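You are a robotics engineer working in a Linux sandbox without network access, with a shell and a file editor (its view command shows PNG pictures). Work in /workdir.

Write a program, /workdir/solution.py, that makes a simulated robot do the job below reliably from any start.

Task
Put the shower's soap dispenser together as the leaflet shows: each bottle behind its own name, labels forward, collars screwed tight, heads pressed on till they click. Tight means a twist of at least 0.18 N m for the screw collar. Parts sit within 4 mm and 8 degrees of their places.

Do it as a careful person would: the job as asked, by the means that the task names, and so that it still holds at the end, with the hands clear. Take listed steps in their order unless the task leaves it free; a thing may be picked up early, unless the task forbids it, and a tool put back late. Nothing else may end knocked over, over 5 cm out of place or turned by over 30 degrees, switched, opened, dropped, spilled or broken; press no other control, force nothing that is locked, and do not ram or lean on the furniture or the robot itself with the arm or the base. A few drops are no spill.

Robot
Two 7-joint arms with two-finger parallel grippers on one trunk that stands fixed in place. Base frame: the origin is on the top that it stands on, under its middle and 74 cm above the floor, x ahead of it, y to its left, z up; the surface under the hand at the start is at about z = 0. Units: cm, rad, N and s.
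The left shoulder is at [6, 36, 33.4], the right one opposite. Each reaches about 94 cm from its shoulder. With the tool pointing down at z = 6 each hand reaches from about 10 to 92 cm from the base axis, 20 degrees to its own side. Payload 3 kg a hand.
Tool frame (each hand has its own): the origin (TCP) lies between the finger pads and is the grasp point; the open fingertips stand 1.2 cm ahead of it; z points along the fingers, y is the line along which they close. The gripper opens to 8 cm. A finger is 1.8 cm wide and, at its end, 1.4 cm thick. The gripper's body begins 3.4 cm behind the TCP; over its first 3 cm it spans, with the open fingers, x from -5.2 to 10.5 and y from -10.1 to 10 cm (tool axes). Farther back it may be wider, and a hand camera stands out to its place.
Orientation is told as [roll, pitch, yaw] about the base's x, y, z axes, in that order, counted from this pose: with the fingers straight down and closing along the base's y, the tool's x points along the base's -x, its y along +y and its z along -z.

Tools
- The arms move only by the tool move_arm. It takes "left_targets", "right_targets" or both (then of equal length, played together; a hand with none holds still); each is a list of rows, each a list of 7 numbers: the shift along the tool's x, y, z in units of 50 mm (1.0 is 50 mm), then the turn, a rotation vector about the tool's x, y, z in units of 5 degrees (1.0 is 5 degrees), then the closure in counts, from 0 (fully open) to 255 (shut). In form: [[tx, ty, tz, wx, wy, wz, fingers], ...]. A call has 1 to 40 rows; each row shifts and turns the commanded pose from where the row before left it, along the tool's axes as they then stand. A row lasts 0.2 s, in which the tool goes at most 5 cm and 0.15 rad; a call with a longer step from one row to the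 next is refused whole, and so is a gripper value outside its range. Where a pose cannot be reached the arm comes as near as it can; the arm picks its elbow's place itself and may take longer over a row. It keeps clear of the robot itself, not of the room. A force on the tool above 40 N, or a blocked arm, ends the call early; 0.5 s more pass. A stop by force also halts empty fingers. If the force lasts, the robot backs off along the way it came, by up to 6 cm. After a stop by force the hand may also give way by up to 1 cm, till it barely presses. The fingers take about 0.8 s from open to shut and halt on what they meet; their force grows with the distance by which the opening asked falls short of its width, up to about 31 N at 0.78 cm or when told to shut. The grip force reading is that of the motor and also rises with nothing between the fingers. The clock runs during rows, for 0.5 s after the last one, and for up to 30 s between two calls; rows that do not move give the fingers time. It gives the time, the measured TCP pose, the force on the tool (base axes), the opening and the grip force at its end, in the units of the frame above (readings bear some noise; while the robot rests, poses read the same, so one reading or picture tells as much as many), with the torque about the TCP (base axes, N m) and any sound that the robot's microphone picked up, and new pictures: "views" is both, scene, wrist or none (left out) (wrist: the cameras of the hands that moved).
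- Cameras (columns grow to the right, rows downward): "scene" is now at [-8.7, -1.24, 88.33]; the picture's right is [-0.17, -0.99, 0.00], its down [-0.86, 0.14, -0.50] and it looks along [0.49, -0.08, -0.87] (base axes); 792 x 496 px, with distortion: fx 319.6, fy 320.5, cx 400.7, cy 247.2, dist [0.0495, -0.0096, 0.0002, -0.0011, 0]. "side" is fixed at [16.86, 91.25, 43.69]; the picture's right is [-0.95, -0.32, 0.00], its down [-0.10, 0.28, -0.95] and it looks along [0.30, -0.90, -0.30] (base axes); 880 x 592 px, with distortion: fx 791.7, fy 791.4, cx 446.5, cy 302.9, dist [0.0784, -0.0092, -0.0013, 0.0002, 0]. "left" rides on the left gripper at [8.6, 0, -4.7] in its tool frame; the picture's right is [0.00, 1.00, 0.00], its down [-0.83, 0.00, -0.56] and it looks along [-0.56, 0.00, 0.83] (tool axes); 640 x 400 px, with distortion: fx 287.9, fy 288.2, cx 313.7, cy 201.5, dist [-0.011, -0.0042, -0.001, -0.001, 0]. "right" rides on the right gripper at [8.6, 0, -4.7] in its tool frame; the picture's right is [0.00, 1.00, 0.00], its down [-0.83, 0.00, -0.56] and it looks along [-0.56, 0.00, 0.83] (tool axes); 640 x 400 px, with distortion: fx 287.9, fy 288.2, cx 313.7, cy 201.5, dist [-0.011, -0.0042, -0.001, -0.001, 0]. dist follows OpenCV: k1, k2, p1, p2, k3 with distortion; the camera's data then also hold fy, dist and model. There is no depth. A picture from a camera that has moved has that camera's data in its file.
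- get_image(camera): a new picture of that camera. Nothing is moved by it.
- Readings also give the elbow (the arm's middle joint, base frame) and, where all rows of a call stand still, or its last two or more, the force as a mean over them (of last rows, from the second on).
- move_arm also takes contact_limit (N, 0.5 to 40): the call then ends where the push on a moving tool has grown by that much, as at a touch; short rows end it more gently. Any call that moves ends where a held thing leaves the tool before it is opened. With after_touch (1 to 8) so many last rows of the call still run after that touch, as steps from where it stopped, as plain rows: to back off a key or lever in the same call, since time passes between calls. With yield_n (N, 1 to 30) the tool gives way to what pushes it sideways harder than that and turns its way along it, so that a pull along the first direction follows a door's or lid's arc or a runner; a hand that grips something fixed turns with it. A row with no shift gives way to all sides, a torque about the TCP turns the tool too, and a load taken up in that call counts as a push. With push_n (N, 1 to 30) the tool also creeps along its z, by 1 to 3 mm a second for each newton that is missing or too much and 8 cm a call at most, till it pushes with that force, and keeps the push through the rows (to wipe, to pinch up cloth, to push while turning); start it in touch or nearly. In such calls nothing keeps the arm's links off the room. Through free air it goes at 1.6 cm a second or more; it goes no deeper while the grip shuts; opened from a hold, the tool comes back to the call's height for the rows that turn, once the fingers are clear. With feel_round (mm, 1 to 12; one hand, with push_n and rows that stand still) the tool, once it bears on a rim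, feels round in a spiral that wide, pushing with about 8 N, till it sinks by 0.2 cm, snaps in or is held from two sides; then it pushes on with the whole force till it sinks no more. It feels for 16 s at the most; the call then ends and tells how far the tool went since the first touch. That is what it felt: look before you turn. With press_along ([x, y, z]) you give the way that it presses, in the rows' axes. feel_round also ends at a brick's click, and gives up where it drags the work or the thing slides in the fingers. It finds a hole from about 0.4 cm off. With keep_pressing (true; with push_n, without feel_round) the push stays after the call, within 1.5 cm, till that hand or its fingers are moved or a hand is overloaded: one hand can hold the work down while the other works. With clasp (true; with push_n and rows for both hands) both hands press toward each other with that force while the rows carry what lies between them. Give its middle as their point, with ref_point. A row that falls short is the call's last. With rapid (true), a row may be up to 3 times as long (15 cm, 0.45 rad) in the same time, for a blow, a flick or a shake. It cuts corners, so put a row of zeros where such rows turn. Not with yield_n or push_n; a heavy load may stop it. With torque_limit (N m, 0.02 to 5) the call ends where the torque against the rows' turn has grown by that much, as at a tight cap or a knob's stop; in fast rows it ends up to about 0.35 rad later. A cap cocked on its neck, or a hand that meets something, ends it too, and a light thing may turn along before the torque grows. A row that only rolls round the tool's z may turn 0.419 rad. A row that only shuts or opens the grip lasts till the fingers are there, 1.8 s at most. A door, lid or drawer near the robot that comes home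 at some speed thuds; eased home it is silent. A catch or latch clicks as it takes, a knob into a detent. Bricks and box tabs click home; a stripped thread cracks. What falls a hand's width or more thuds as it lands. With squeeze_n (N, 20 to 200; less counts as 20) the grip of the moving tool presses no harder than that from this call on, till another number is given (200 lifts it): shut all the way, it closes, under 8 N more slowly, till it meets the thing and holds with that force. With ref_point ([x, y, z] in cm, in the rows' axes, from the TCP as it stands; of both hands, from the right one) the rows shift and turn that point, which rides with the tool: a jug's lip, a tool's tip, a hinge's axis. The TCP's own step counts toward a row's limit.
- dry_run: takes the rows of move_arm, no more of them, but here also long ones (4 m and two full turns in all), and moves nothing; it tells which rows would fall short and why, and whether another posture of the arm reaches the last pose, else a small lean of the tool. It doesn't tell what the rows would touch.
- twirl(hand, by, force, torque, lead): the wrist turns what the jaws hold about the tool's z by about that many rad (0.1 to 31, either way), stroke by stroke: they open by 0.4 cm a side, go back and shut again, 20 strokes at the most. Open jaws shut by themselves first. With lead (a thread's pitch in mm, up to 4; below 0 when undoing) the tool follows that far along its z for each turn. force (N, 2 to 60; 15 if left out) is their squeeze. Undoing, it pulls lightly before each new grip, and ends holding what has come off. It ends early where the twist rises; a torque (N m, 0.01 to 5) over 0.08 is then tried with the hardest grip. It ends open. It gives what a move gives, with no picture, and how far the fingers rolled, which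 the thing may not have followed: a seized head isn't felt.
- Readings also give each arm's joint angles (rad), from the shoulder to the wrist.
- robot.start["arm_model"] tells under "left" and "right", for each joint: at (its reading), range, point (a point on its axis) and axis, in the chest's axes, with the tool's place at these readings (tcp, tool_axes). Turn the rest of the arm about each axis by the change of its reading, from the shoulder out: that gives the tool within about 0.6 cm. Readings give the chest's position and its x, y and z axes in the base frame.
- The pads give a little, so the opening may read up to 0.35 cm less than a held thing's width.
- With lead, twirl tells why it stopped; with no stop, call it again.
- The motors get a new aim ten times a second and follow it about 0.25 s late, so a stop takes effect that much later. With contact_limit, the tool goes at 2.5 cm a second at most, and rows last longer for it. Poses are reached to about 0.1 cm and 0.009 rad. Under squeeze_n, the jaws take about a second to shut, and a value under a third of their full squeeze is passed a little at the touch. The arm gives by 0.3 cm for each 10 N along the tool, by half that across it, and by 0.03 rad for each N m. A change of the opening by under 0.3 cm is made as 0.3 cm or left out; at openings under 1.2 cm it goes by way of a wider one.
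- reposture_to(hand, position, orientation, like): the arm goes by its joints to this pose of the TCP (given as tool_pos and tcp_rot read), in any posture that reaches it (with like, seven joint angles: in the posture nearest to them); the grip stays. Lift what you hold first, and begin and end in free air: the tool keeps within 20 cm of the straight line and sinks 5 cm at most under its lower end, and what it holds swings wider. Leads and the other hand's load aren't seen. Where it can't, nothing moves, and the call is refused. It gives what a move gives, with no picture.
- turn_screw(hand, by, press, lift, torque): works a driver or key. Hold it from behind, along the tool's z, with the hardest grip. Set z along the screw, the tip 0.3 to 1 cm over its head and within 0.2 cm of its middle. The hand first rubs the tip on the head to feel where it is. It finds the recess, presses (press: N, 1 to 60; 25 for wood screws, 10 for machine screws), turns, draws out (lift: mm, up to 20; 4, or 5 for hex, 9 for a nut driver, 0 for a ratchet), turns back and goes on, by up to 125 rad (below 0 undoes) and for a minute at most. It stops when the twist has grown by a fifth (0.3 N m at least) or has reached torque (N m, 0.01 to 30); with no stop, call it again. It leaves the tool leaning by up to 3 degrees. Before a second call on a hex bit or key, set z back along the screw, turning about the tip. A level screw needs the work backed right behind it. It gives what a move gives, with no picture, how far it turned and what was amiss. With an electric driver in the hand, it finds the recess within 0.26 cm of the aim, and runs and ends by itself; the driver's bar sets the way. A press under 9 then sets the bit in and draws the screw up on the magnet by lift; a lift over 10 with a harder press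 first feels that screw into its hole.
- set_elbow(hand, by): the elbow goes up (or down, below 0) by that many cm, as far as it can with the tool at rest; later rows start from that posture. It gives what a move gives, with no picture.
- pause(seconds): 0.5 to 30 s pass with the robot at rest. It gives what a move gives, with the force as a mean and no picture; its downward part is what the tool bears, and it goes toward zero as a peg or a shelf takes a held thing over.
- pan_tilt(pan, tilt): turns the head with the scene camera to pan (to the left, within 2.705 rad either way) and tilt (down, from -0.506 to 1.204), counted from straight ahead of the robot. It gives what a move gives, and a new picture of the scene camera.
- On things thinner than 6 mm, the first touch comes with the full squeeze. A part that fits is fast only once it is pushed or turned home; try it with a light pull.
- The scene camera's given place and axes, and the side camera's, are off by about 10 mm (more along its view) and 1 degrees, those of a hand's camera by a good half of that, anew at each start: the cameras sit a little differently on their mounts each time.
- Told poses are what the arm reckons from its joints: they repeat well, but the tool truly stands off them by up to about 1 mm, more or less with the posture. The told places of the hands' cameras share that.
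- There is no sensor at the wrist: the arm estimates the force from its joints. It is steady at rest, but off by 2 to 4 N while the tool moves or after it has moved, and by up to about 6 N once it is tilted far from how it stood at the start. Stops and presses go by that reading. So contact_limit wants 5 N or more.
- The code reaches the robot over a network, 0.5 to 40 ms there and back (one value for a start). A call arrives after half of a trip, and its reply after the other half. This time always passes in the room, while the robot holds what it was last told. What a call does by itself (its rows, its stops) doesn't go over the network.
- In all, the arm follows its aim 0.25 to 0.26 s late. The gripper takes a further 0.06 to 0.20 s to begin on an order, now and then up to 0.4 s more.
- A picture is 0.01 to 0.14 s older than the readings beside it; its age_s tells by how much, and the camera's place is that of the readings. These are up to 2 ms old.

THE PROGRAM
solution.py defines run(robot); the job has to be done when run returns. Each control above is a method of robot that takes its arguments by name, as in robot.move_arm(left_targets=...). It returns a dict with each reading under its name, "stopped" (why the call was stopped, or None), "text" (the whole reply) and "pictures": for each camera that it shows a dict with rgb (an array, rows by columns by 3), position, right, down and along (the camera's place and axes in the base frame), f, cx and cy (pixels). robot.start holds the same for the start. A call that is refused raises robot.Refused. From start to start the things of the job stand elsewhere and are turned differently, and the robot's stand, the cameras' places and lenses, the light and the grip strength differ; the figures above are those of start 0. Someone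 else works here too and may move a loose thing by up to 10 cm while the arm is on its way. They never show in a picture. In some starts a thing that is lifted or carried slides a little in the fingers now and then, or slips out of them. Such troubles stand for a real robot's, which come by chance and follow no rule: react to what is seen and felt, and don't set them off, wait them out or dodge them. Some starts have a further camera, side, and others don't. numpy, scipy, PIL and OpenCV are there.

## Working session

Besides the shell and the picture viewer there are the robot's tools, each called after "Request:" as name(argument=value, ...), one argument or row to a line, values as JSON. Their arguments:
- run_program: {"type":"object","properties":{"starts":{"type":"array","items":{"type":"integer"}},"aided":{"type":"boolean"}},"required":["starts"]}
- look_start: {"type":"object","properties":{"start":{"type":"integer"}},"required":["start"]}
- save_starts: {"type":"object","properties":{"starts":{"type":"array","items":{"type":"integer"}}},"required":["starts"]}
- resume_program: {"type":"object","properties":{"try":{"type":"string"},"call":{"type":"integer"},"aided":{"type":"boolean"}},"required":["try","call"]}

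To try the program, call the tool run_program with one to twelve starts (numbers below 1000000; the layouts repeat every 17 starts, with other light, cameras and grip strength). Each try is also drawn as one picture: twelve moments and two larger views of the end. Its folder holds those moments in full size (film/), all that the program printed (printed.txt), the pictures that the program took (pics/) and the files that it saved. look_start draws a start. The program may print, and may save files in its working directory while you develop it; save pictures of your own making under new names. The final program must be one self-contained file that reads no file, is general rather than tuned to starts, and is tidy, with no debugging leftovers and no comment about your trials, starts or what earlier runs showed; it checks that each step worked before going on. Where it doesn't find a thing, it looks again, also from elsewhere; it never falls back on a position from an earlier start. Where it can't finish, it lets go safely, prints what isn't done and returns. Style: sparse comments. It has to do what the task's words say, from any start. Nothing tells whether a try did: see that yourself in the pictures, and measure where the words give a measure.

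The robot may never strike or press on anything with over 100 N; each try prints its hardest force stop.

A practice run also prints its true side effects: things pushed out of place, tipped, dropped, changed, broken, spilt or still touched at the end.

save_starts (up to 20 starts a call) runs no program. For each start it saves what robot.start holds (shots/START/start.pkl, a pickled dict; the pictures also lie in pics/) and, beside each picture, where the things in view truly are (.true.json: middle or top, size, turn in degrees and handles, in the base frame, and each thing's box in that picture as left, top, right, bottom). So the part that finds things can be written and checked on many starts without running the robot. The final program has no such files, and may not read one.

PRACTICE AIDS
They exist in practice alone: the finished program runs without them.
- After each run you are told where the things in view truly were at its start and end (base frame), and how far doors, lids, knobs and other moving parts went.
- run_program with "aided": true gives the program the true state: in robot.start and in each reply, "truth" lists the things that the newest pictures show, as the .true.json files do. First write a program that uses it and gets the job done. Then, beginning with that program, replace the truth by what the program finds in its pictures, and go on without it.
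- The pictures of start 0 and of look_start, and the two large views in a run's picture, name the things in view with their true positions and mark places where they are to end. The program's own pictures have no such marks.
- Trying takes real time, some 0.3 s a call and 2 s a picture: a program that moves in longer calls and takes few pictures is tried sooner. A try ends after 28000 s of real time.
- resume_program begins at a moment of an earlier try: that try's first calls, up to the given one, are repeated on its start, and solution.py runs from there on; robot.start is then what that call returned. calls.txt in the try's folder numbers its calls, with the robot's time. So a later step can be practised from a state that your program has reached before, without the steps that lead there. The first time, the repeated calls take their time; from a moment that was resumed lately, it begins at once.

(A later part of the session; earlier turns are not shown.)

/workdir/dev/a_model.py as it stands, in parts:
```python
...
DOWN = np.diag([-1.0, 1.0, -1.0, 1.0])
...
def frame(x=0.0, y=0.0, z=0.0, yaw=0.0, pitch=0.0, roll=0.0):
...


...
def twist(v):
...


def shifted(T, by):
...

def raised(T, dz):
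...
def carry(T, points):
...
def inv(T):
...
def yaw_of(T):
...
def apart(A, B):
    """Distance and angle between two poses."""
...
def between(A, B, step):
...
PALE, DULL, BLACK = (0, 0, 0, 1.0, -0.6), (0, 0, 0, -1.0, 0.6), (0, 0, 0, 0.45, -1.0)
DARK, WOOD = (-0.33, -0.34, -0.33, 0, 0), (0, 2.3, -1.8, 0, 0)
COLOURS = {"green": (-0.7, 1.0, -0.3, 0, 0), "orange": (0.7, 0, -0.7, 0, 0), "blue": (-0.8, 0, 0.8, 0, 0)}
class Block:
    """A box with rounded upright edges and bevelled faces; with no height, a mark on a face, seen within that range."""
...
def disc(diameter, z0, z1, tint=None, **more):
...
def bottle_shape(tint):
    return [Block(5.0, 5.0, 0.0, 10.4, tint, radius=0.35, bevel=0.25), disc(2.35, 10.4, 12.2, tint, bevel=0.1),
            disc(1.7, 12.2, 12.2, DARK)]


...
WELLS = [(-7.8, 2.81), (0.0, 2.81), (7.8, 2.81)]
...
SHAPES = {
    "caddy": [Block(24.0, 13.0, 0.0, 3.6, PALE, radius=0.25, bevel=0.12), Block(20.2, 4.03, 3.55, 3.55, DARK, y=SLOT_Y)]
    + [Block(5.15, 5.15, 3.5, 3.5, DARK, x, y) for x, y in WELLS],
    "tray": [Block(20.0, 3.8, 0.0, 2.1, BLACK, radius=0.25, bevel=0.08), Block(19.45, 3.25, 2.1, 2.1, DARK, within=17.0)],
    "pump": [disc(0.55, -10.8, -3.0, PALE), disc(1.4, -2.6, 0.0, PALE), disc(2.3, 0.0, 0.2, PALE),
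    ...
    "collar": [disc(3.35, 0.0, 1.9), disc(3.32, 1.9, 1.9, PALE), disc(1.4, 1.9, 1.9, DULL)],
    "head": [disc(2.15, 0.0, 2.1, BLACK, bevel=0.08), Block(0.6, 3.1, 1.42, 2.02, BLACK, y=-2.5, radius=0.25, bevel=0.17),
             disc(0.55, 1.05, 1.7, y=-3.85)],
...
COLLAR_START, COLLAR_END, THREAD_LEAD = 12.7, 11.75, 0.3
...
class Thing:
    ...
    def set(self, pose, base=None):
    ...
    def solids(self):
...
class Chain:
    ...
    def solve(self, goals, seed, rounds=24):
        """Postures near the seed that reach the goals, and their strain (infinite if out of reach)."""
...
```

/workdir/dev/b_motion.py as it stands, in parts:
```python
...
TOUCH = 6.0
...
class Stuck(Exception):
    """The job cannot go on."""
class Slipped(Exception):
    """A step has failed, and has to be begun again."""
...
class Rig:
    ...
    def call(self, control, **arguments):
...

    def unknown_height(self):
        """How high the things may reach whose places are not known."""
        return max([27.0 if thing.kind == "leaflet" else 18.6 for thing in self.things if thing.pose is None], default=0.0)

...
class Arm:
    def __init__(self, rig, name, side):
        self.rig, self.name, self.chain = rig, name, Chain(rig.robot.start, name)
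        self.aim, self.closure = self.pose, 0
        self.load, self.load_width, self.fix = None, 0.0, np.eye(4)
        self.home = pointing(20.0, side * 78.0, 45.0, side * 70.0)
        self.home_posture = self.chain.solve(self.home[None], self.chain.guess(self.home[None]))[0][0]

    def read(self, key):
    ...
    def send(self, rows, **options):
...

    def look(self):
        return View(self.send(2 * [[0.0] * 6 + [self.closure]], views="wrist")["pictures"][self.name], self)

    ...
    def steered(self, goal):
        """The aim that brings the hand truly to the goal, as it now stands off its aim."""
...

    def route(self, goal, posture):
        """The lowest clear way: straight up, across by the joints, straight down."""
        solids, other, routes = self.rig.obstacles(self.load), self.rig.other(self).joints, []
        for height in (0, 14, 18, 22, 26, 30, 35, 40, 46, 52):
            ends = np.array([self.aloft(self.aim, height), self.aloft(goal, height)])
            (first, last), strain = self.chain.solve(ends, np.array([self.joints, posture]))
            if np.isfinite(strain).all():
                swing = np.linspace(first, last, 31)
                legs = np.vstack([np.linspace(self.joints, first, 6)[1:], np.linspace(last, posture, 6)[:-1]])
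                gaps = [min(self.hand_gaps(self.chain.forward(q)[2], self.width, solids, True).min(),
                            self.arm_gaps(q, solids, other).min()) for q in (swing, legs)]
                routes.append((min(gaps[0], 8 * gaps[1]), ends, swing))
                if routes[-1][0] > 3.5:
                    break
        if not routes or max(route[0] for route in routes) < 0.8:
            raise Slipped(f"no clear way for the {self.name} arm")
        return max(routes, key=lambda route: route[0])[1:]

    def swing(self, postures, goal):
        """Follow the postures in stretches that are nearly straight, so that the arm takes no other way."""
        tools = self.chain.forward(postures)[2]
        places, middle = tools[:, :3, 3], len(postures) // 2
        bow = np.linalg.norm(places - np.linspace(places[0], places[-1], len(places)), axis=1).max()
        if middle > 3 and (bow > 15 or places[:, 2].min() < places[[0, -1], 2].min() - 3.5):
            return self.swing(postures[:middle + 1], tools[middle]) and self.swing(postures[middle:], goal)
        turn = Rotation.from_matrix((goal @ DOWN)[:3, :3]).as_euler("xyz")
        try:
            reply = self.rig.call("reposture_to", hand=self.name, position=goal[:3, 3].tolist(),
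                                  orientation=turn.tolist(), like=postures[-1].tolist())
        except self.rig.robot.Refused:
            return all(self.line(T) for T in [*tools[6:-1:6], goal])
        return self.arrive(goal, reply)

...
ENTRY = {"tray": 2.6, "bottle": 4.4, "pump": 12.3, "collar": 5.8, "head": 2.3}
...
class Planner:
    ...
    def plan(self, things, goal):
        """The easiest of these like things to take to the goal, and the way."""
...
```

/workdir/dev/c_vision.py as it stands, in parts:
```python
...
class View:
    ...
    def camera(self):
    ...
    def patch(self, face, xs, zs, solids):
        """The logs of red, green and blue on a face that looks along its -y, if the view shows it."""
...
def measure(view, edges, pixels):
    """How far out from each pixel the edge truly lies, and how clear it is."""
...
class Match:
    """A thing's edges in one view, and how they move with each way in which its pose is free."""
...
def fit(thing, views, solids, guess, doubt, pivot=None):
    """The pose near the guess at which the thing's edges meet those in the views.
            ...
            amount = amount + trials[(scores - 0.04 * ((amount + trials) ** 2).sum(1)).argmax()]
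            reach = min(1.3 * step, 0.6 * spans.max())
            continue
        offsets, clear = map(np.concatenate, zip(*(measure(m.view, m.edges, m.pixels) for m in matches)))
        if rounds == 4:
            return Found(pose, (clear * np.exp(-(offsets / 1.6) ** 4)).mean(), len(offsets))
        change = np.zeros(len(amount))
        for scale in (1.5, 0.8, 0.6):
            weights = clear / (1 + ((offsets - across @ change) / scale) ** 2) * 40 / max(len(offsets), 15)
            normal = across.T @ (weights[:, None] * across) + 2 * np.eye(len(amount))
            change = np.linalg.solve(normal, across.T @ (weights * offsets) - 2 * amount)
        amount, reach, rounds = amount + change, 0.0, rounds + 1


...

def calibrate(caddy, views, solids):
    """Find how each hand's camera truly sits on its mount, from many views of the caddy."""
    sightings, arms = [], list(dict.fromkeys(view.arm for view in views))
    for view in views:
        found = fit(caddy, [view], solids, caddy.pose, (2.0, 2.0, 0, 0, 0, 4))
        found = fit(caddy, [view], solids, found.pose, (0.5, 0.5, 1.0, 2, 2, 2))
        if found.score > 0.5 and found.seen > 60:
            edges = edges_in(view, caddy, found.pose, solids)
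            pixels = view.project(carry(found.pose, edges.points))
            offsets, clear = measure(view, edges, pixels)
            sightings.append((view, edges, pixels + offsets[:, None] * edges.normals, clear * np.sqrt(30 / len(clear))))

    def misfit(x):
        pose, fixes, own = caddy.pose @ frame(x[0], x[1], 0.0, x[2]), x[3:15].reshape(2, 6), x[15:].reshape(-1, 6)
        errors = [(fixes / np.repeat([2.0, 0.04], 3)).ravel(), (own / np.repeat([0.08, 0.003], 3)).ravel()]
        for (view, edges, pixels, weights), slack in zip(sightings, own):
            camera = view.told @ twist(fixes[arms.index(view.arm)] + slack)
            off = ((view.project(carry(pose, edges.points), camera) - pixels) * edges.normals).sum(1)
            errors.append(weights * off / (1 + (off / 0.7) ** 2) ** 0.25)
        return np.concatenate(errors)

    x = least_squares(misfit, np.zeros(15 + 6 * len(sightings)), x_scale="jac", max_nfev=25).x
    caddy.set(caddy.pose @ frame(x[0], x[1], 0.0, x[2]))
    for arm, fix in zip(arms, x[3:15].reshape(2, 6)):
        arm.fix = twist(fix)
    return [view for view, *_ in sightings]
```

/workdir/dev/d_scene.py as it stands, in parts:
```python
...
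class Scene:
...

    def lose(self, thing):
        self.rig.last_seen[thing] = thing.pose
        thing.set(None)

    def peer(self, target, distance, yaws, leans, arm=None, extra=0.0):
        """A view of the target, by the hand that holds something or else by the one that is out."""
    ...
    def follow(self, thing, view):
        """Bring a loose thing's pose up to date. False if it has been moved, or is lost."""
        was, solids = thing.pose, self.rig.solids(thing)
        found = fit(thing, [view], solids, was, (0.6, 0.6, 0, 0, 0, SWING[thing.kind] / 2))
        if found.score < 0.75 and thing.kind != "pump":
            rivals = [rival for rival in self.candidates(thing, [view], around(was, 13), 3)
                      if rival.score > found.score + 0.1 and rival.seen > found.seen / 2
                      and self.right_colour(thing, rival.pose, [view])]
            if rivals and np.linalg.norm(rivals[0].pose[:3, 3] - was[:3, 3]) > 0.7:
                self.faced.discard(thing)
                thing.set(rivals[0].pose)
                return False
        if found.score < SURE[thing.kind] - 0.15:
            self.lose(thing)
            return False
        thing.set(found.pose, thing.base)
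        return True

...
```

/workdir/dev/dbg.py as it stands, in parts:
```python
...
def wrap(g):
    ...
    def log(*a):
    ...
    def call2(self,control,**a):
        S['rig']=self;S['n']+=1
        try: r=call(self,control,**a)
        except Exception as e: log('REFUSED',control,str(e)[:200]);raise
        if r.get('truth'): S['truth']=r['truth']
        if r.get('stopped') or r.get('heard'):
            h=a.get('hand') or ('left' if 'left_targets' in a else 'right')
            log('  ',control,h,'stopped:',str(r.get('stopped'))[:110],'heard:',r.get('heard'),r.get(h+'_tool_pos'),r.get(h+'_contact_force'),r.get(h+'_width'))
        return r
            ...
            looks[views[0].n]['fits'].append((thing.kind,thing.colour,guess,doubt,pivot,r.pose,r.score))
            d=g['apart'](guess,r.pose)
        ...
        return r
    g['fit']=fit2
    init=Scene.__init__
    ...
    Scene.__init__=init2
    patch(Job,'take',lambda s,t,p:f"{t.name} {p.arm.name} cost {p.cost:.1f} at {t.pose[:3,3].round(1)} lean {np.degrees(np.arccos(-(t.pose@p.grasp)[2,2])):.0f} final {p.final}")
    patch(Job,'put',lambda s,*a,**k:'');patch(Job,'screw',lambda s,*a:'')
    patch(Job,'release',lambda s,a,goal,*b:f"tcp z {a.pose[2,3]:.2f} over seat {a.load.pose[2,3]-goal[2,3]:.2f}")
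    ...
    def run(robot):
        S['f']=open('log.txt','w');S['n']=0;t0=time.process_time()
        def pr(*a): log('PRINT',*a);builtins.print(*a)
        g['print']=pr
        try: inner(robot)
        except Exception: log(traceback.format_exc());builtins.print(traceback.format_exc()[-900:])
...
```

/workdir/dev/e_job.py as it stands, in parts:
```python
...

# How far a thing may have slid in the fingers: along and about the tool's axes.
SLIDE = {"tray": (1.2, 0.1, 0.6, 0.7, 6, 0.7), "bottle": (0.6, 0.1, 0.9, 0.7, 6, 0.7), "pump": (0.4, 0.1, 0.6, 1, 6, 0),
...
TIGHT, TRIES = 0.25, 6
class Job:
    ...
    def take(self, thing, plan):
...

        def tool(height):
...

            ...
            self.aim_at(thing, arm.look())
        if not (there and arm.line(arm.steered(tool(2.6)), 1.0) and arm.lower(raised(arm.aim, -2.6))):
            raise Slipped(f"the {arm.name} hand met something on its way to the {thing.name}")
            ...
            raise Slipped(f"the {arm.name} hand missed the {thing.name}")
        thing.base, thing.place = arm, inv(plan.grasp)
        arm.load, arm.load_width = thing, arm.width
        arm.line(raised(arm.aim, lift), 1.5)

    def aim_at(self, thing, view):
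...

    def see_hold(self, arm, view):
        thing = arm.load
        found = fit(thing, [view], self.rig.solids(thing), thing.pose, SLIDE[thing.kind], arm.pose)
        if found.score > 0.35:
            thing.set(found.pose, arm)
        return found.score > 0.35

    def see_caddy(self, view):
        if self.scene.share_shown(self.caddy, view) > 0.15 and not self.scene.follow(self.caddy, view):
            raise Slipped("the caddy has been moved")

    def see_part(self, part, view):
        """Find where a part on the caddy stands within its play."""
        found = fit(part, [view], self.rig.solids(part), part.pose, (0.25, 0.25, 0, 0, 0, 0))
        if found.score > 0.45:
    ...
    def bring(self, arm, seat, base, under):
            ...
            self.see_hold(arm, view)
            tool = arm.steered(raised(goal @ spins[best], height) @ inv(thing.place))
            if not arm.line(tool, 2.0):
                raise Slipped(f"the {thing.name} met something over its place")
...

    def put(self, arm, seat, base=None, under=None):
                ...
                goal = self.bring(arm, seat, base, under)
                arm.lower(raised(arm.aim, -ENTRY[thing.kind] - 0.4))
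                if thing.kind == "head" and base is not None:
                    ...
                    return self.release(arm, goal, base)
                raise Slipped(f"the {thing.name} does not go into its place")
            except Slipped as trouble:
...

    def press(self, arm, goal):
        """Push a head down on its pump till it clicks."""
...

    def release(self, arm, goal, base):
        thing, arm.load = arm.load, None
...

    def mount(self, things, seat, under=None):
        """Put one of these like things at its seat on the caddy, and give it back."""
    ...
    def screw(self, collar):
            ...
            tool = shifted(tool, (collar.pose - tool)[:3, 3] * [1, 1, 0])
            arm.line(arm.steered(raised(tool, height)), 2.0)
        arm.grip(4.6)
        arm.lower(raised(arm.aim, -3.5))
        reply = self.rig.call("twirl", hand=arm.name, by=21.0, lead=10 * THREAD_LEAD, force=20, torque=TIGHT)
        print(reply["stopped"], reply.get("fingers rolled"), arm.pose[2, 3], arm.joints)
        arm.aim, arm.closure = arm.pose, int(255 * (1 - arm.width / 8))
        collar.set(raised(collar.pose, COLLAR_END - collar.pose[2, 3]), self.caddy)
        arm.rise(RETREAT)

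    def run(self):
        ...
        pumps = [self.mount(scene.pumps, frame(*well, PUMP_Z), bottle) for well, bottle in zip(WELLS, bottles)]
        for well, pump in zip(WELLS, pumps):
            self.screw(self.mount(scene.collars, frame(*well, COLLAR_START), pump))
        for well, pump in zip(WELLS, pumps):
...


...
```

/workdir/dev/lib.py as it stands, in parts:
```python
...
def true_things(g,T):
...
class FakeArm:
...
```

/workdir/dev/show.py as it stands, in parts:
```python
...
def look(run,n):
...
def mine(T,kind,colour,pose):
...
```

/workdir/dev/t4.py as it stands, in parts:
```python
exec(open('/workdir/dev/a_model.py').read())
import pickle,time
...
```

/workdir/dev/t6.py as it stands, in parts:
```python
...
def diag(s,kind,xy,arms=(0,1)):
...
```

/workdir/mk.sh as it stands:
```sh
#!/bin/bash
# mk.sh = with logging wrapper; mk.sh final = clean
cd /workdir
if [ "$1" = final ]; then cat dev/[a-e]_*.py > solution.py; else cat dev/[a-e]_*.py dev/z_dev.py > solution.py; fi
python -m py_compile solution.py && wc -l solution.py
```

View /workdir/v/a.png

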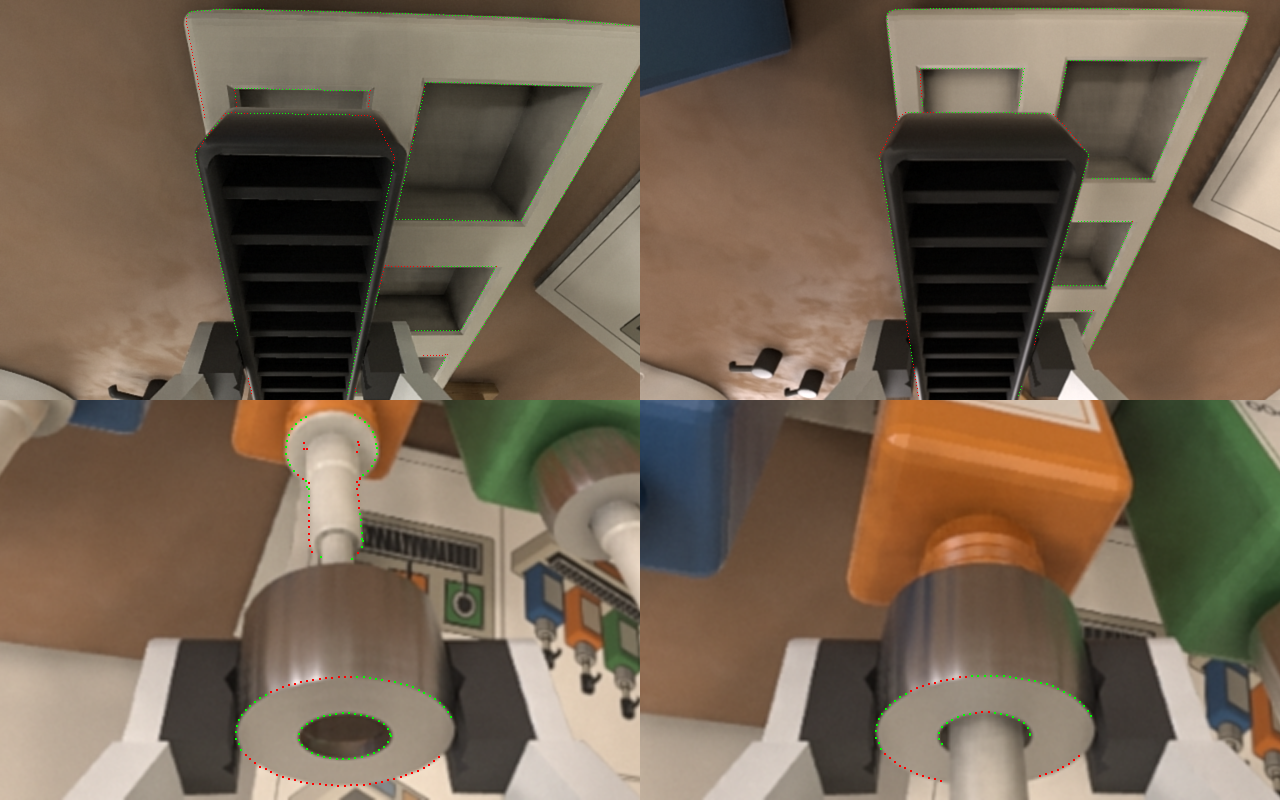

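```bash
cd /workdir/dev && sed -i 's/_L\b/LOGS/g' show.py t14.py && python t14.py tray
```

```text
011_start0 [-0.06  0.11  0.15] 0.78 [-0.08  0.13  0.  ] 0.78 [-0.1   0.15  0.05] 0.70 [-1.04  0.15  0.28] 0.79
012_start1 [-0.17  0.1  -0.01] 0.52 [-0.22  0.15  0.01] 0.58 [-0.23  0.11  0.04] 0.60 [-0.18  0.14  0.14] 0.61
012_start2 [-0.04 -0.04 -0.18] 0.73 [-0.05 -0.01 -0.64] 0.67 [-0.08 -0.09 -0.28] 0.67 [-0.08 -0.09 -0.19] 0.73
012_start3 [-0.07  0.1  -0.7 ] 0.72 [-0.15  0.15 -0.27] 0.72 [-0.14  0.14 -0.22] 0.72 [-0.01  0.11 -0.17] 0.80
012_start4 [-0.11  0.15  0.08] 0.78 [-0.25 -0.    0.42] 0.68 [-0.26  0.06  0.3 ] 0.62 [-0.29  0.04  0.29] 0.63
012_start5 [-0.16  0.13 -0.28] 0.67 [-0.07  0.06 -0.17] 0.68 [-0.05  0.07 -0.39] 0.72 [-0.13  0.1  -0.1 ] 0.72
012_start6 [-0.08  0.12  0.09] 0.79 [-0.08  0.13  0.03] 0.80 [-0.17  0.13  0.01] 0.71 [-1.25 -0.03  0.4 ] 0.64
```

View /workdir/v/a.png

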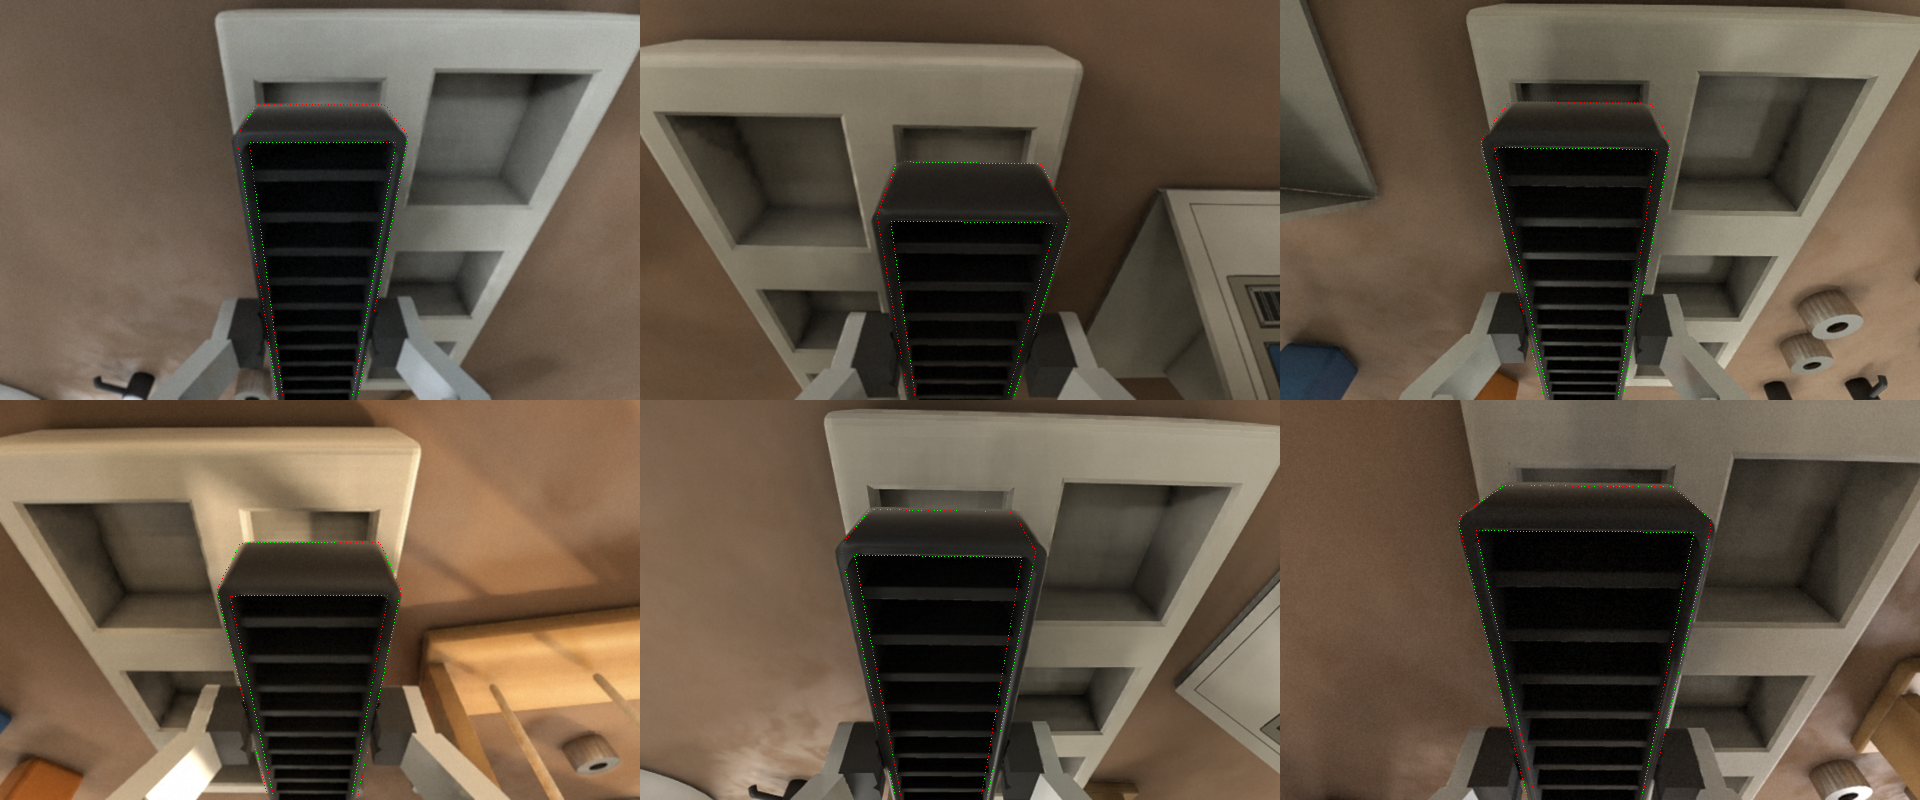

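```bash
cd /workdir/dev && cat > t15.py <<'E'
from show import *
np.set_printoptions(precision=2,suppress=True,linewidth=170)
MODELS={
'tray':(dict(r=.25,b=.15,il=19.5,iw=3.35,iz=2.1),lambda r,b,il,iw,iz:[Block(20.0,3.8,0,2.1,BLACK,radius=r,bevel=b),Block(il,iw,iz,iz,DARK,within=17.0)]),
'caddy':(dict(r=.25,b=.12,sl=20.2,sw=4.03,sy=-3.42,sz=3.55,w=5.15,wz=3.5,wy=2.81),lambda r,b,sl,sw,sy,sz,w,wz,wy:[Block(24,13,0,3.6,PALE,radius=r,bevel=b),Block(sl,sw,sz,sz,DARK,y=sy)]+[Block(w,w,wz,wz,DARK,x,wy) for x,_ in WELLS]),
'bottle':(dict(r=.35,b=.25,h=10.4,n=2.35,nb=.1,i=1.7),None),
'collar':(dict(o=3.32,i=1.4,iz=1.9),lambda o,i,iz:[disc(3.35,0,1.9),disc(o,1.9,1.9,PALE),disc(i,iz,iz,DULL)]),
'head':(dict(d=2.15,h=2.1,b=.08,sw=.6,s0=1.42,s1=2.02,sy=-2.5),lambda d,h,b,sw,s0,s1,sy:[disc(d,0,h,BLACK,bevel=b),Block(sw,3.1,s0,s1,BLACK,y=sy,radius=.25,bevel=.17),disc(.55,1.05,1.7,y=-3.85)]),
}
kind=sys.argv[1];par,make=MODELS[kind];data=[]
for run in sorted(os.path.basename(d) for d in glob.glob('/workdir/runs/'+sys.argv[2])):
    look(run,0);cnt=[]
    for n,e in enumerate(LOGS[run]):
        for k,c,guess,doubt,pivot,pose,score in e['fits']:
            if k==kind and score>.45 and np.linalg.norm(np.array(e['pic']['position'])-pose[:3,3])<22: cnt.append((n,c,pose,pivot))
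    for n,c,pose,pivot in cnt[::max(1,len(cnt)//3)][:3]:
        v,T,e=look(run,n);t=mine(T,kind,c,pose);tr=mine(true_things(globals(),e['reply']['truth']),kind,c,pose)
        if np.linalg.norm((tr.pose-pose)[:3,3])<.5: data.append([v,t,[s for u in T if u is not t for s in u.solids() if np.linalg.norm(u.pose[:3,3]-pose[:3,3])<22],pose])
    del LOGS[run]
def ev(p,keep=False):
    tot=[]
    for d in data:
        v,t,so,pose=d
        if kind=='bottle':
            c=COLOURS[t.colour];t.shape=[Block(5,5,0,p['h'],c,radius=p['r'],bevel=p['b']),disc(p['n'],p['h'],12.2,c,bevel=p['nb']),disc(p['i'],12.2,12.2,DARK)]
        else: t.shape=make(**p)
        m=Match(v,t,pose,so,pose,np.diag([.15,.15,.15,.015,.015,.015]));o,c=measure(v,m.edges,m.pixels);ch=np.zeros(6)
        for sc in (2,1,.7):
            w=c/(1+((o-m.across@ch)/sc)**2)/len(o)*20;ch=np.linalg.solve(m.across.T@(w[:,None]*m.across)+2*np.eye(6),m.across.T@(w*o))
        tot.append((c/(1+((o-m.across@ch)/.8)**2)).mean())
        if keep: d[3]=pose@twist(ch*[.15,.15,.15,.015,.015,.015])
    return np.mean(tot)
print(kind,len(data),round(ev(par,True),3))
for step in (.08,.05,.03,.02):
    best=ev(par,True);best=ev(par)
    for k in par:
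        for sg in (1,-1):
            while True:
                q=dict(par);q[k]+=sg*step;s=ev(q)
                if s>best+3e-4: par,best=q,s
                else: break
print(round(best,3),{k:round(v,2) for k,v in par.items()})
E
export OMP_NUM_THREADS=1 OPENBLAS_NUM_THREADS=1; (python t15.py tray '01[12]_*'; python t15.py bottle '01[12]_*'; python t15.py collar '01[12]_*'; python t15.py head '012_start2') & python t15.py caddy '01[12]_*'; wait
```

```text
tray 19 0.502
0.588 {'r': 0.41, 'b': 0.13, 'il': 19.5, 'iw': 3.3, 'iz': 2.05}
bottle 15 0.748
0.804 {'r': 0.35, 'b': 0.25, 'h': 10.4, 'n': 2.37, 'nb': -0.06, 'i': 1.71}
caddy 19 0.85
0.893 {'r': 0.33, 'b': 0.12, 'sl': 20.2, 'sw': 3.95, 'sy': -3.58, 'sz': 3.55, 'w': 5.15, 'wz': 3.5, 'wy': 2.81}
collar 12 0.724
0.737 {'o': 3.32, 'i': 1.41, 'iz': 1.9}
head 3 0.767
0.781 {'d': 2.17, 'h': 2.07, 'b': 0.08, 'sw': 0.6, 's0': 1.49, 's1': 2.02, 'sy': -2.5}
```

```bash
cd /workdir/dev && python - <<'E'
s=open('a_model.py').read()
s=s.replace("BLACK, radius=0.25, bevel=0.08), Block(19.45, 3.25, 2.1, 2.1, DARK, within=17.0)]","BLACK, radius=0.4, bevel=0.13), Block(19.5, 3.3, 2.05, 2.05, DARK, within=17.0)]")
s=s.replace("disc(2.35, 10.4, 12.2, tint, bevel=0.1)","disc(2.36, 10.4, 12.2, tint)").replace("PALE, radius=0.25, bevel=0.12)","PALE, radius=0.33, bevel=0.12)")
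s=s.replace("disc(2.15, 0.0, 2.1, BLACK, bevel=0.08), Block(0.6, 3.1, 1.42,","disc(2.16, 0.0, 2.08, BLACK, bevel=0.08), Block(0.6, 3.1, 1.47,")
open('a_model.py','w').write(s)
E
cat > t16.py <<'E'
from show import *
np.set_printoptions(precision=2,suppress=True,linewidth=170)
def toolpose(e):
    r=e['reply'];h=e['hand'];ro,p,y=np.degrees(r[h+'_tcp_rot']);return frame(*r[h+'_tool_pos'],y,p,ro)@DOWN
for run in sorted(os.path.basename(d) for d in glob.glob('/workdir/runs/'+sys.argv[1])):
    look(run,0);first=None;out=[]
    for n,e in enumerate(LOGS[run]):
        held=[t for t in e['things'] if t[3]=='Arm']
        if not held: first=None;continue
        k,c,p,_=held[0];TT=[t for t in true_things(globals(),e['reply']['truth']) if t.kind==k and t.colour==c]
        if not TT: continue
        tr=mine(TT,k,c,p)
        if first is None:
            first=1;d=inv(toolpose(e))[:3,:3]@(tr.pose-p)[:3,3];out.append(f"{k[:4]} {d[0]:.2f} {d[1]:.2f} {d[2]:.2f} t{tr.tilt}")
    print(run[4:],' | '.join(out));del LOGS[run]
E
python t16.py '01[12]_*'
```

```text
start0 tray 0.22 0.00 0.09 t0 | bott 0.11 -0.01 -0.00 t0
start1 tray 0.15 -0.07 0.13 t0
start2 tray 0.04 0.04 0.00 t0 | bott 0.21 -0.08 0.10 t0 | bott 0.22 -0.05 0.11 t0 | bott 0.07 -0.08 0.01 t0 | pump 0.19 -0.03 0.04 t0 | pump 0.16 0.05 0.01 t0 | pump 0.09 0.04 0.01 t0 | coll 0.14 0.03 -0.04 t0 | coll 0.26 0.08 0.50 t0 | coll 0.05 0.06 -0.04 t0 | head -0.03 -0.05 0.08 t0
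start3 tray 0.15 -0.09 0.64 t2 | bott 0.09 -0.05 0.03 t0 | bott 0.08 -0.10 -0.03 t0 | bott 0.14 -0.02 -0.06 t0 | pump 0.09 0.00 0.04 t0 | pump 0.06 0.01 0.04 t0 | pump 0.17 0.04 0.10 t0 | coll 0.20 0.04 -0.09 t0
start4 tray 0.15 -0.04 -0.03 t0
start5 tray 0.10 -0.01 0.11 t0 | bott 0.26 -0.03 0.00 t0 | bott 0.29 -0.00 0.05 t0 | bott 0.11 0.03 0.03 t0 | pump 0.27 -0.02 0.02 t0 | pump 0.22 -0.02 0.02 t0 | pump 0.31 0.00 -0.05 t0 | coll 0.29 -0.04 0.04 t0 | coll 0.28 -0.03 -0.11 t0
start6 tray 0.06 -0.03 0.03 t0 | bott 0.13 -0.06 0.02 t0 | bott 0.20 -0.05 0.11 t0 | bott 0.20 -0.03 0.02 t0 | pump 0.14 -0.00 -0.01 t0 | pump 0.16 0.01 -0.03 t0 | pump 0.16 -0.01 0.01 t0 | coll 0.10 0.01 0.12 t0 | coll 0.12 0.01 0.00 t0
```

```bash
cd /workdir/dev && cat > t17.py <<'E'
from show import *
np.set_printoptions(precision=2,suppress=True,linewidth=170)
src=open('c_vision.py').read();src=src[src.index('def calibrate('):]
var=sys.argv[1]
if 'b' in var:
    src=src.replace("x[15:].reshape","x[16:].reshape").replace("15 + 6","16 + 6").replace(".sum(1)\n            errors",".sum(1) + x[15]\n            errors").replace("    caddy.set(","    print('bias',x[15].round(2),end=' ');caddy.set(")
if 's' in var: src=src.replace("[0.08, 0.003]","[0.04, 0.0015]")
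exec(src)
allr={}
for run in ['012_start2','012_start3','012_start5','012_start6']:
    arms={h:FakeArm(h) for h in('left','right')};vs=[]
    for n in range(10):
        v,T,e=look(run,n);v.arm=arms[e['hand']];vs.append(v)
    v,T,e=look(run,10);c=[t for t in T if t.kind=='caddy'][0]
    if 'o' in var: c.shape=c.shape[:1]
    if 'w' in var: c.shape=c.shape[:1]+c.shape[2:]
    for i in (0,1): calibrate(c,vs,[s for t in T if t.kind=='leaflet' for s in t.solids()])
    res={}
    for n,e in enumerate(LOGS[run]):
        for k,col,guess,doubt,pivot,pose,score in e['fits'][-1:]:
            if k in('collar','bottle','pump') and pivot is None and score>.6 and not any(t[3]=='Arm' for t in e['things']):
                v,T,_=look(run,n);v.arm=arms[e['hand']];t=mine(T,k,col,guess)
                tr=mine(true_things(globals(),e['reply']['truth']),k,col,guess)
                if abs(tr.pose[2,3]-pose[2,3])>.3: continue
                r=fit(t,[v],[s for u in T if u is not t for s in u.solids()],pose,(.3,.3,0,0,0,2*(k=='bottle')))
                d=v.tool[:3,:3].T@((r.pose-tr.pose)[:3,3]*[1,1,0]);near=np.linalg.norm(v.camera[:3,3]-carry(pose,t.skin).max(0))<16
                res.setdefault(near,[]).append(d[:2]);allr.setdefault(near,[]).append(d[:2])
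    print(run[-1],{k:np.mean(x,0) for k,x in res.items()},[a.fix[:3,3] for a in arms.values()]);del LOGS[run]
print(var,{k:(np.mean(x,0),np.std(x,0),len(x)) for k,x in allr.items()})
E
export OMP_NUM_THREADS=1 OPENBLAS_NUM_THREADS=1; (python t17.py - >/tmp/a; python t17.py w >>/tmp/a) & (python t17.py b > /tmp/b; python t17.py o >> /tmp/b); wait; cat /tmp/a /tmp/b | sed 's/np.True_/near/g; s/np.False_/far/g; s/array//g'
```

```text
2 {far: ([-0.06, -0.02]), near: ([-0.12, -0.02])} [([ 0.33, -0.04, -0.81]), ([ 0.72,  0.78, -0.51])]
3 {far: ([-0.03,  0.01]), near: ([-0.05,  0.01])} [([-0.07, -0.02, -0.67]), ([0.12, 0.57, 0.16])]
5 {near: ([-0.16,  0.09]), far: ([-0.13,  0.09])} [([ 0.27, -0.24,  0.98]), ([ 0.67, -0.01, -0.68])]
6 {far: ([-0.05,  0.03]), near: ([-0.15,  0.05])} [([-0.36, -0.6 , -0.1 ]), ([0.13, 0.29, 1.23])]
- {far: (([-0.07,  0.03]), ([0.06, 0.07]), 30), near: (([-0.12,  0.04]), ([0.09, 0.07]), 47)}
2 {far: ([-0.03, -0.01]), near: ([-0.09, -0.  ])} [([ 0.41, -0.09, -0.81]), ([ 0.72,  0.75, -0.53])]
3 {far: ([-0.01,  0.01]), near: ([-0.01, -0.01])} [([-0.09, -0.06, -0.67]), ([0.08, 0.52, 0.16])]
5 {near: ([-0.12,  0.12]), far: ([-0.12,  0.1 ])} [([ 0.35, -0.28,  1.02]), ([ 0.63, -0.03, -0.65])]
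6 {far: ([-0.02,  0.03]), near: ([-0.11,  0.05])} [([-0.35, -0.67, -0.1 ]), ([0.13, 0.26, 1.23])]
w {far: (([-0.05,  0.03]), ([0.06, 0.08]), 30), near: (([-0.09,  0.04]), ([0.09, 0.09]), 47)}
bias 0.11 bias 0.11 2 {far: ([-0.05, -0.03]), near: ([-0.13, -0.03])} [([ 0.33, -0.04, -0.88]), ([ 0.7 ,  0.79, -0.57])]
bias 0.01 bias 0.01 3 {far: ([-0.03,  0.01]), near: ([-0.05,  0.01])} [([-0.07, -0.02, -0.67]), ([0.12, 0.57, 0.16])]
bias -0.01 bias -0.01 5 {near: ([-0.16,  0.09]), far: ([-0.13,  0.09])} [([ 0.26, -0.24,  0.99]), ([ 0.67, -0.01, -0.67])]
bias -0.01 bias -0.01 6 {far: ([-0.05,  0.03]), near: ([-0.15,  0.05])} [([-0.36, -0.59, -0.1 ]), ([0.13, 0.29, 1.23])]
b {far: (([-0.07,  0.02]), ([0.06, 0.08]), 30), near: (([-0.13,  0.03]), ([0.09, 0.08]), 47)}
2 {far: ([-0.05,  0.02]), near: ([-0.13,  0.03])} [([ 0.52, -0.06, -0.83]), ([ 0.75,  0.8 , -0.57])]
3 {far: ([-0.04,  0.02]), near: ([-0.06, -0.01])} [([-0.06,  0.03, -0.68]), ([0.05, 0.53, 0.18])]
5 {near: ([-0.12,  0.17]), far: ([-0.12,  0.13])} [([ 0.49, -0.3 ,  1.01]), ([ 0.63,  0.  , -0.64])]
6 {far: ([-0.03,  0.04]), near: ([-0.11,  0.05])} [([-0.31, -0.66, -0.09]), ([0.09, 0.26, 1.24])]
o {far: (([-0.06,  0.05]), ([0.06, 0.1 ]), 30), near: (([-0.11,  0.07]), ([0.1 , 0.13]), 47)}
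```

```bash
cd /workdir/dev && python - <<'E'
s=open('c_vision.py').read()
s=s.replace("* 40 / max(len(offsets), 15)","* 2 / max(len(offsets), 15)").replace("+ 2 * np.eye(len(amount))","+ np.eye(len(amount))").replace("- 2 * amount)","- amount)")
open('c_vision.py','w').write(s)

s=open('b_motion.py').read()
s=s.replace("self.aim, self.closure = self.pose, 0\n","self.closure = 0\n")
a=s.index("    def look(self):");b=s.index("    def route(")
s=s[:a]+'''    def still(self, count):
        return count * [[0.0] * 6 + [self.closure]]

    def look(self):
        reply = self.send(self.still(2), views="wrist")
        self.check_load()
        return View(reply["pictures"][self.name], self)

    def arrive(self, goal, reply):
        self.check_load(reply)
        distance, angle = apart(goal, self.pose)
        return not reply["stopped"] and distance < 0.7 and angle < 3

    def check_load(self, reply=None):
        if self.load and (self.width < self.load_width / 2 or reply and "left the tool" in str(reply["stopped"])):
            thing, self.load = self.load, None
            self.rig.lose(thing)
            raise Slipped(f"the {thing.name} has slipped out of the {self.name} hand")

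    def line(self, goal, step=4.0, **options):
        rows = self.rows(between(self.pose, goal, step))
        for first in range(0, len(rows), 40):
            reply = self.send(rows[first:first + 40], **options)
            if reply["stopped"]:
                break
        return self.arrive(goal, reply)

    def rise(self, height, step=3.0):
        return self.line(raised(self.pose, height), step)

    def lower(self, depth, limit=TOUCH):
        """Go down gently; True if nothing was met."""
        return self.line(raised(self.pose, -depth), 0.5, contact_limit=limit)

    def push(self, depth):
        """Aim that much lower, whatever is met."""
        return self.send(self.rows(between(self.pose, raised(self.pose, -depth), 0.2)))

    def feel(self, force):
        """Feel round for the way down, and push on with that force."""
        return self.send(self.still(3), push_n=force, feel_round=4, press_along=(-self.pose[2, :3]).tolist())

    def can_reach(self, *goals):
        rows = [row for a, b in zip((self.pose, *goals), goals) for row in self.rows(between(a, b, 4.0))]
        if len(rows) > 40:
            rows = self.rows(np.array([self.pose, *goals]))
        return "fall short" not in self.rig.call("dry_run", **{f"{self.name}_targets": rows})["text"]

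    def grip(self, width):
        self.closure = int(round(np.clip(255 * (1 - width / 8.0), 0, 255)))
        self.send(self.still(1))

'''+s[b:]
s=s.replace("            return all(self.line(T) for T in [*tools[6:-1:6], goal])\n","            stages = [*tools[6:-1:6], goal]\n            return self.can_reach(*stages) and all(self.line(T) for T in stages)\n")
s=s.replace("self.aim","self.pose")
s=s.replace('''    def unknown_height(self):''','''    def lose(self, thing):
        self.last_seen[thing] = thing.pose
        thing.set(None)

    def unknown_height(self):''')
open('b_motion.py','w').write(s)

s=open('d_scene.py').read()
s=s.replace('''    def lose(self, thing):
        self.rig.last_seen[thing] = thing.pose
        thing.set(None)

''','').replace("self.lose(thing)","self.rig.lose(thing)").replace("arm.aim","arm.pose")
open('d_scene.py','w').write(s)

s=open('e_job.py').read()
s=s.replace("arm.line(arm.steered(tool(2.6)), 1.0) and arm.lower(raised(arm.aim, -2.6))","arm.line(tool(2.6), 1.0) and arm.lower(arm.pose[2, 3] - tool(0.0)[2, 3])")
s=s.replace('''        thing.base, thing.place = arm, inv(plan.grasp)
        arm.load, arm.load_width = thing, arm.width
        arm.line(raised(arm.aim, lift), 1.5)
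''','''        thing.set(shifted(thing.pose, ((arm.pose - tool(0.0))[:3, 3] @ arm.pose[:3, 1]) * arm.pose[:3, 1]), arm)
        arm.load, arm.load_width, self.taken_as = thing, arm.width, thing.place
        arm.rise(lift, 1.5)
''')
a=s.index("    def see_hold(");b=s.index("    def see_caddy(")
s=s[:a]+'''    def see_hold(self, arm, view):
        """Find how the thing sits in the fingers: as it was taken, unless it has clearly slid."""
        thing, solids = arm.load, self.rig.solids(arm.load)
        pivot, spin = frame(*arm.pose[:3, 3], yaw_of(arm.pose @ frame(yaw=90)) + 90), SPIN[thing.kind]
        firm = fit(thing, [view], solids, arm.pose @ self.taken_as, (0.4, 0.3, 0.07, 0.4, 0.5, spin), pivot)
        slid = fit(thing, [view], solids, arm.pose @ self.taken_as, (0.7, 0.2, 1.0, 0.4, 6, spin), pivot)
        found = slid if slid.score > firm.score + 0.07 and slid.seen > 0.85 * firm.seen else firm
        if found.score > 0.3:
            thing.set(found.pose, arm)
            if found is slid:
                self.taken_as = thing.place
        return found.score > 0.3

'''+s[b:]
a=s.index("# How far a thing may have slid");b=s.index("SPINS =")
s=s[:a]+'''SPIN = {"tray": 0.7, "bottle": 0.7, "pump": 0, "collar": 0, "head": 6}\n'''+s[b:]
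s=s.replace("            tool = arm.steered(raised(goal @ spins[best], height) @ inv(thing.place))\n            if not arm.line(tool, 2.0):","            if not arm.line(raised(goal @ spins[best], height) @ inv(thing.place), 2.0):")
a=s.index("                arm.lower(raised(arm.aim, -ENTRY");b=s.index("                raise Slipped(f\"the {thing.name} does not go")
s=s[:a]+'''                if self.seat(arm, goal, thing.kind == "head" and base is not None):
                    return self.release(arm, goal, base)
'''+s[b:]
a=s.index("    def press(");b=s.index("    def release(")
s=s[:a]+'''    def seat(self, arm, goal, snaps):
        """Lower the held thing, feeling for the way if it sticks; True if it is home."""
        thing = arm.load
        arm.lower(thing.pose[2, 3] - goal[2, 3] + 0.4)
        if snaps:
            return self.press(arm) or "snap" in str(arm.feel(28).get("heard"))
        for last in (False, True):
            self.see_hold(arm, arm.look())
            if np.abs((carry(thing.pose, thing.skin) - carry(goal, thing.skin))[:, 2]).max() < 0.45 and thing.pose[2, 3] - goal[2, 3] < 0.27:
                return True
            if not last:
                arm.feel(9)
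        return False

    def press(self, arm):
        """Push a head down on its pump till it clicks."""
        rest = arm.read("contact_force")[2]
        for _ in range(7):
            if "snap" in str(arm.push(0.3).get("heard")):
                arm.push(-0.4)
                return True
            if arm.read("contact_force")[2] - rest > 29:
                break
        arm.push(-1.0)
        return False

'''+s[b:]
s=s.replace("arm.line(arm.steered(raised(tool, height)), 2.0)","arm.line(raised(tool, height), 2.0)").replace("arm.lower(raised(arm.aim, -3.5))","arm.lower(arm.pose[2, 3] - tool[2, 3])")
a=s.index('        reply = self.rig.call("twirl"');b=s.index("        collar.set(raised(")
s=s[:a]+'''        for by in (21.0, 4.0, 4.0):
            reply = self.rig.call("twirl", hand=arm.name, by=by, lead=10 * THREAD_LEAD, force=20, torque=TIGHT)
            if "twist" in str(reply["stopped"]):
                break
        else:
            raise Stuck("a collar does not get tight")
        arm.closure = int(255 * (1 - arm.width / 8))
'''+s[b:]
s=s.replace("arm.aim","arm.pose")
s=s.replace('''        for well, pump in zip(WELLS, pumps):
            self.screw(self.mount(scene.collars, frame(*well, COLLAR_START), pump))''','''        for well, bottle in zip(WELLS, bottles):
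            self.screw(self.mount(scene.collars, frame(*well, COLLAR_START), bottle))''')
open('e_job.py','w').write(s)

s=open('dbg.py').read()
s=s.replace("except Exception as e: log('REFUSED',control,str(e)[:200]);raise","except Exception as e: log('REFUSED',control,str(e)[:200],{k:np.round(x,2).tolist() for k,x in a.items() if k in('position','orientation','like')},'from',self.reading.get(a.get('hand','')+'_joint angles'));raise")
s=s.replace("        if r.get('stopped') or r.get('heard'):","""        if control=='twirl' or 'feel_round' in a or 'short' in r['text']:
            log('  TEXT',control,' / '.join(l for l in r['text'].split('\\n') if not l.startswith(('left_','right_','chest','head pan','time_s','truth')))[:520],[r.get(h+'_joint angles') for h in('left','right') if a.get('hand')==h or h+'_targets' in a])
        if r.get('stopped') or r.get('heard') or control=='twirl' or 'feel_round' in a:""")
s=s.replace("str(r.get('stopped'))[:110],'heard:',","str(r.get('stopped')).replace('stopped in','').replace('the force on the tool changed by as much as was asked','TOUCH').split(';')[0][:90],'heard:',")
s=s.replace("def pr(*a): log('PRINT',*a);builtins.print(*a)","def pr(*a):\n            log('PRINT',*a)\n            if 'ot done' in str(a[0]): builtins.print(*a)")
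s=s.replace("np.arccos(-(t.pose@p.grasp)[2,2])","np.arccos(min(1,-(t.pose@p.grasp)[2,2]))")
s=s.replace("    patch(Job,'put',","""    arrive=Arm.arrive
    def arrive2(self,goal,reply):
        ok=arrive(self,goal,reply)
        if not ok and not reply['stopped']: log('  OFF',self.name,np.round(g['apart'](goal,self.pose),2),goal[:3,3].round(1),self.joints)
        return ok
    Arm.arrive=arrive2
    patch(Job,'put',""")
open('dbg.py','w').write(s)
E
cd .. && ./mk.sh
```

```text
1318 solution.py
```

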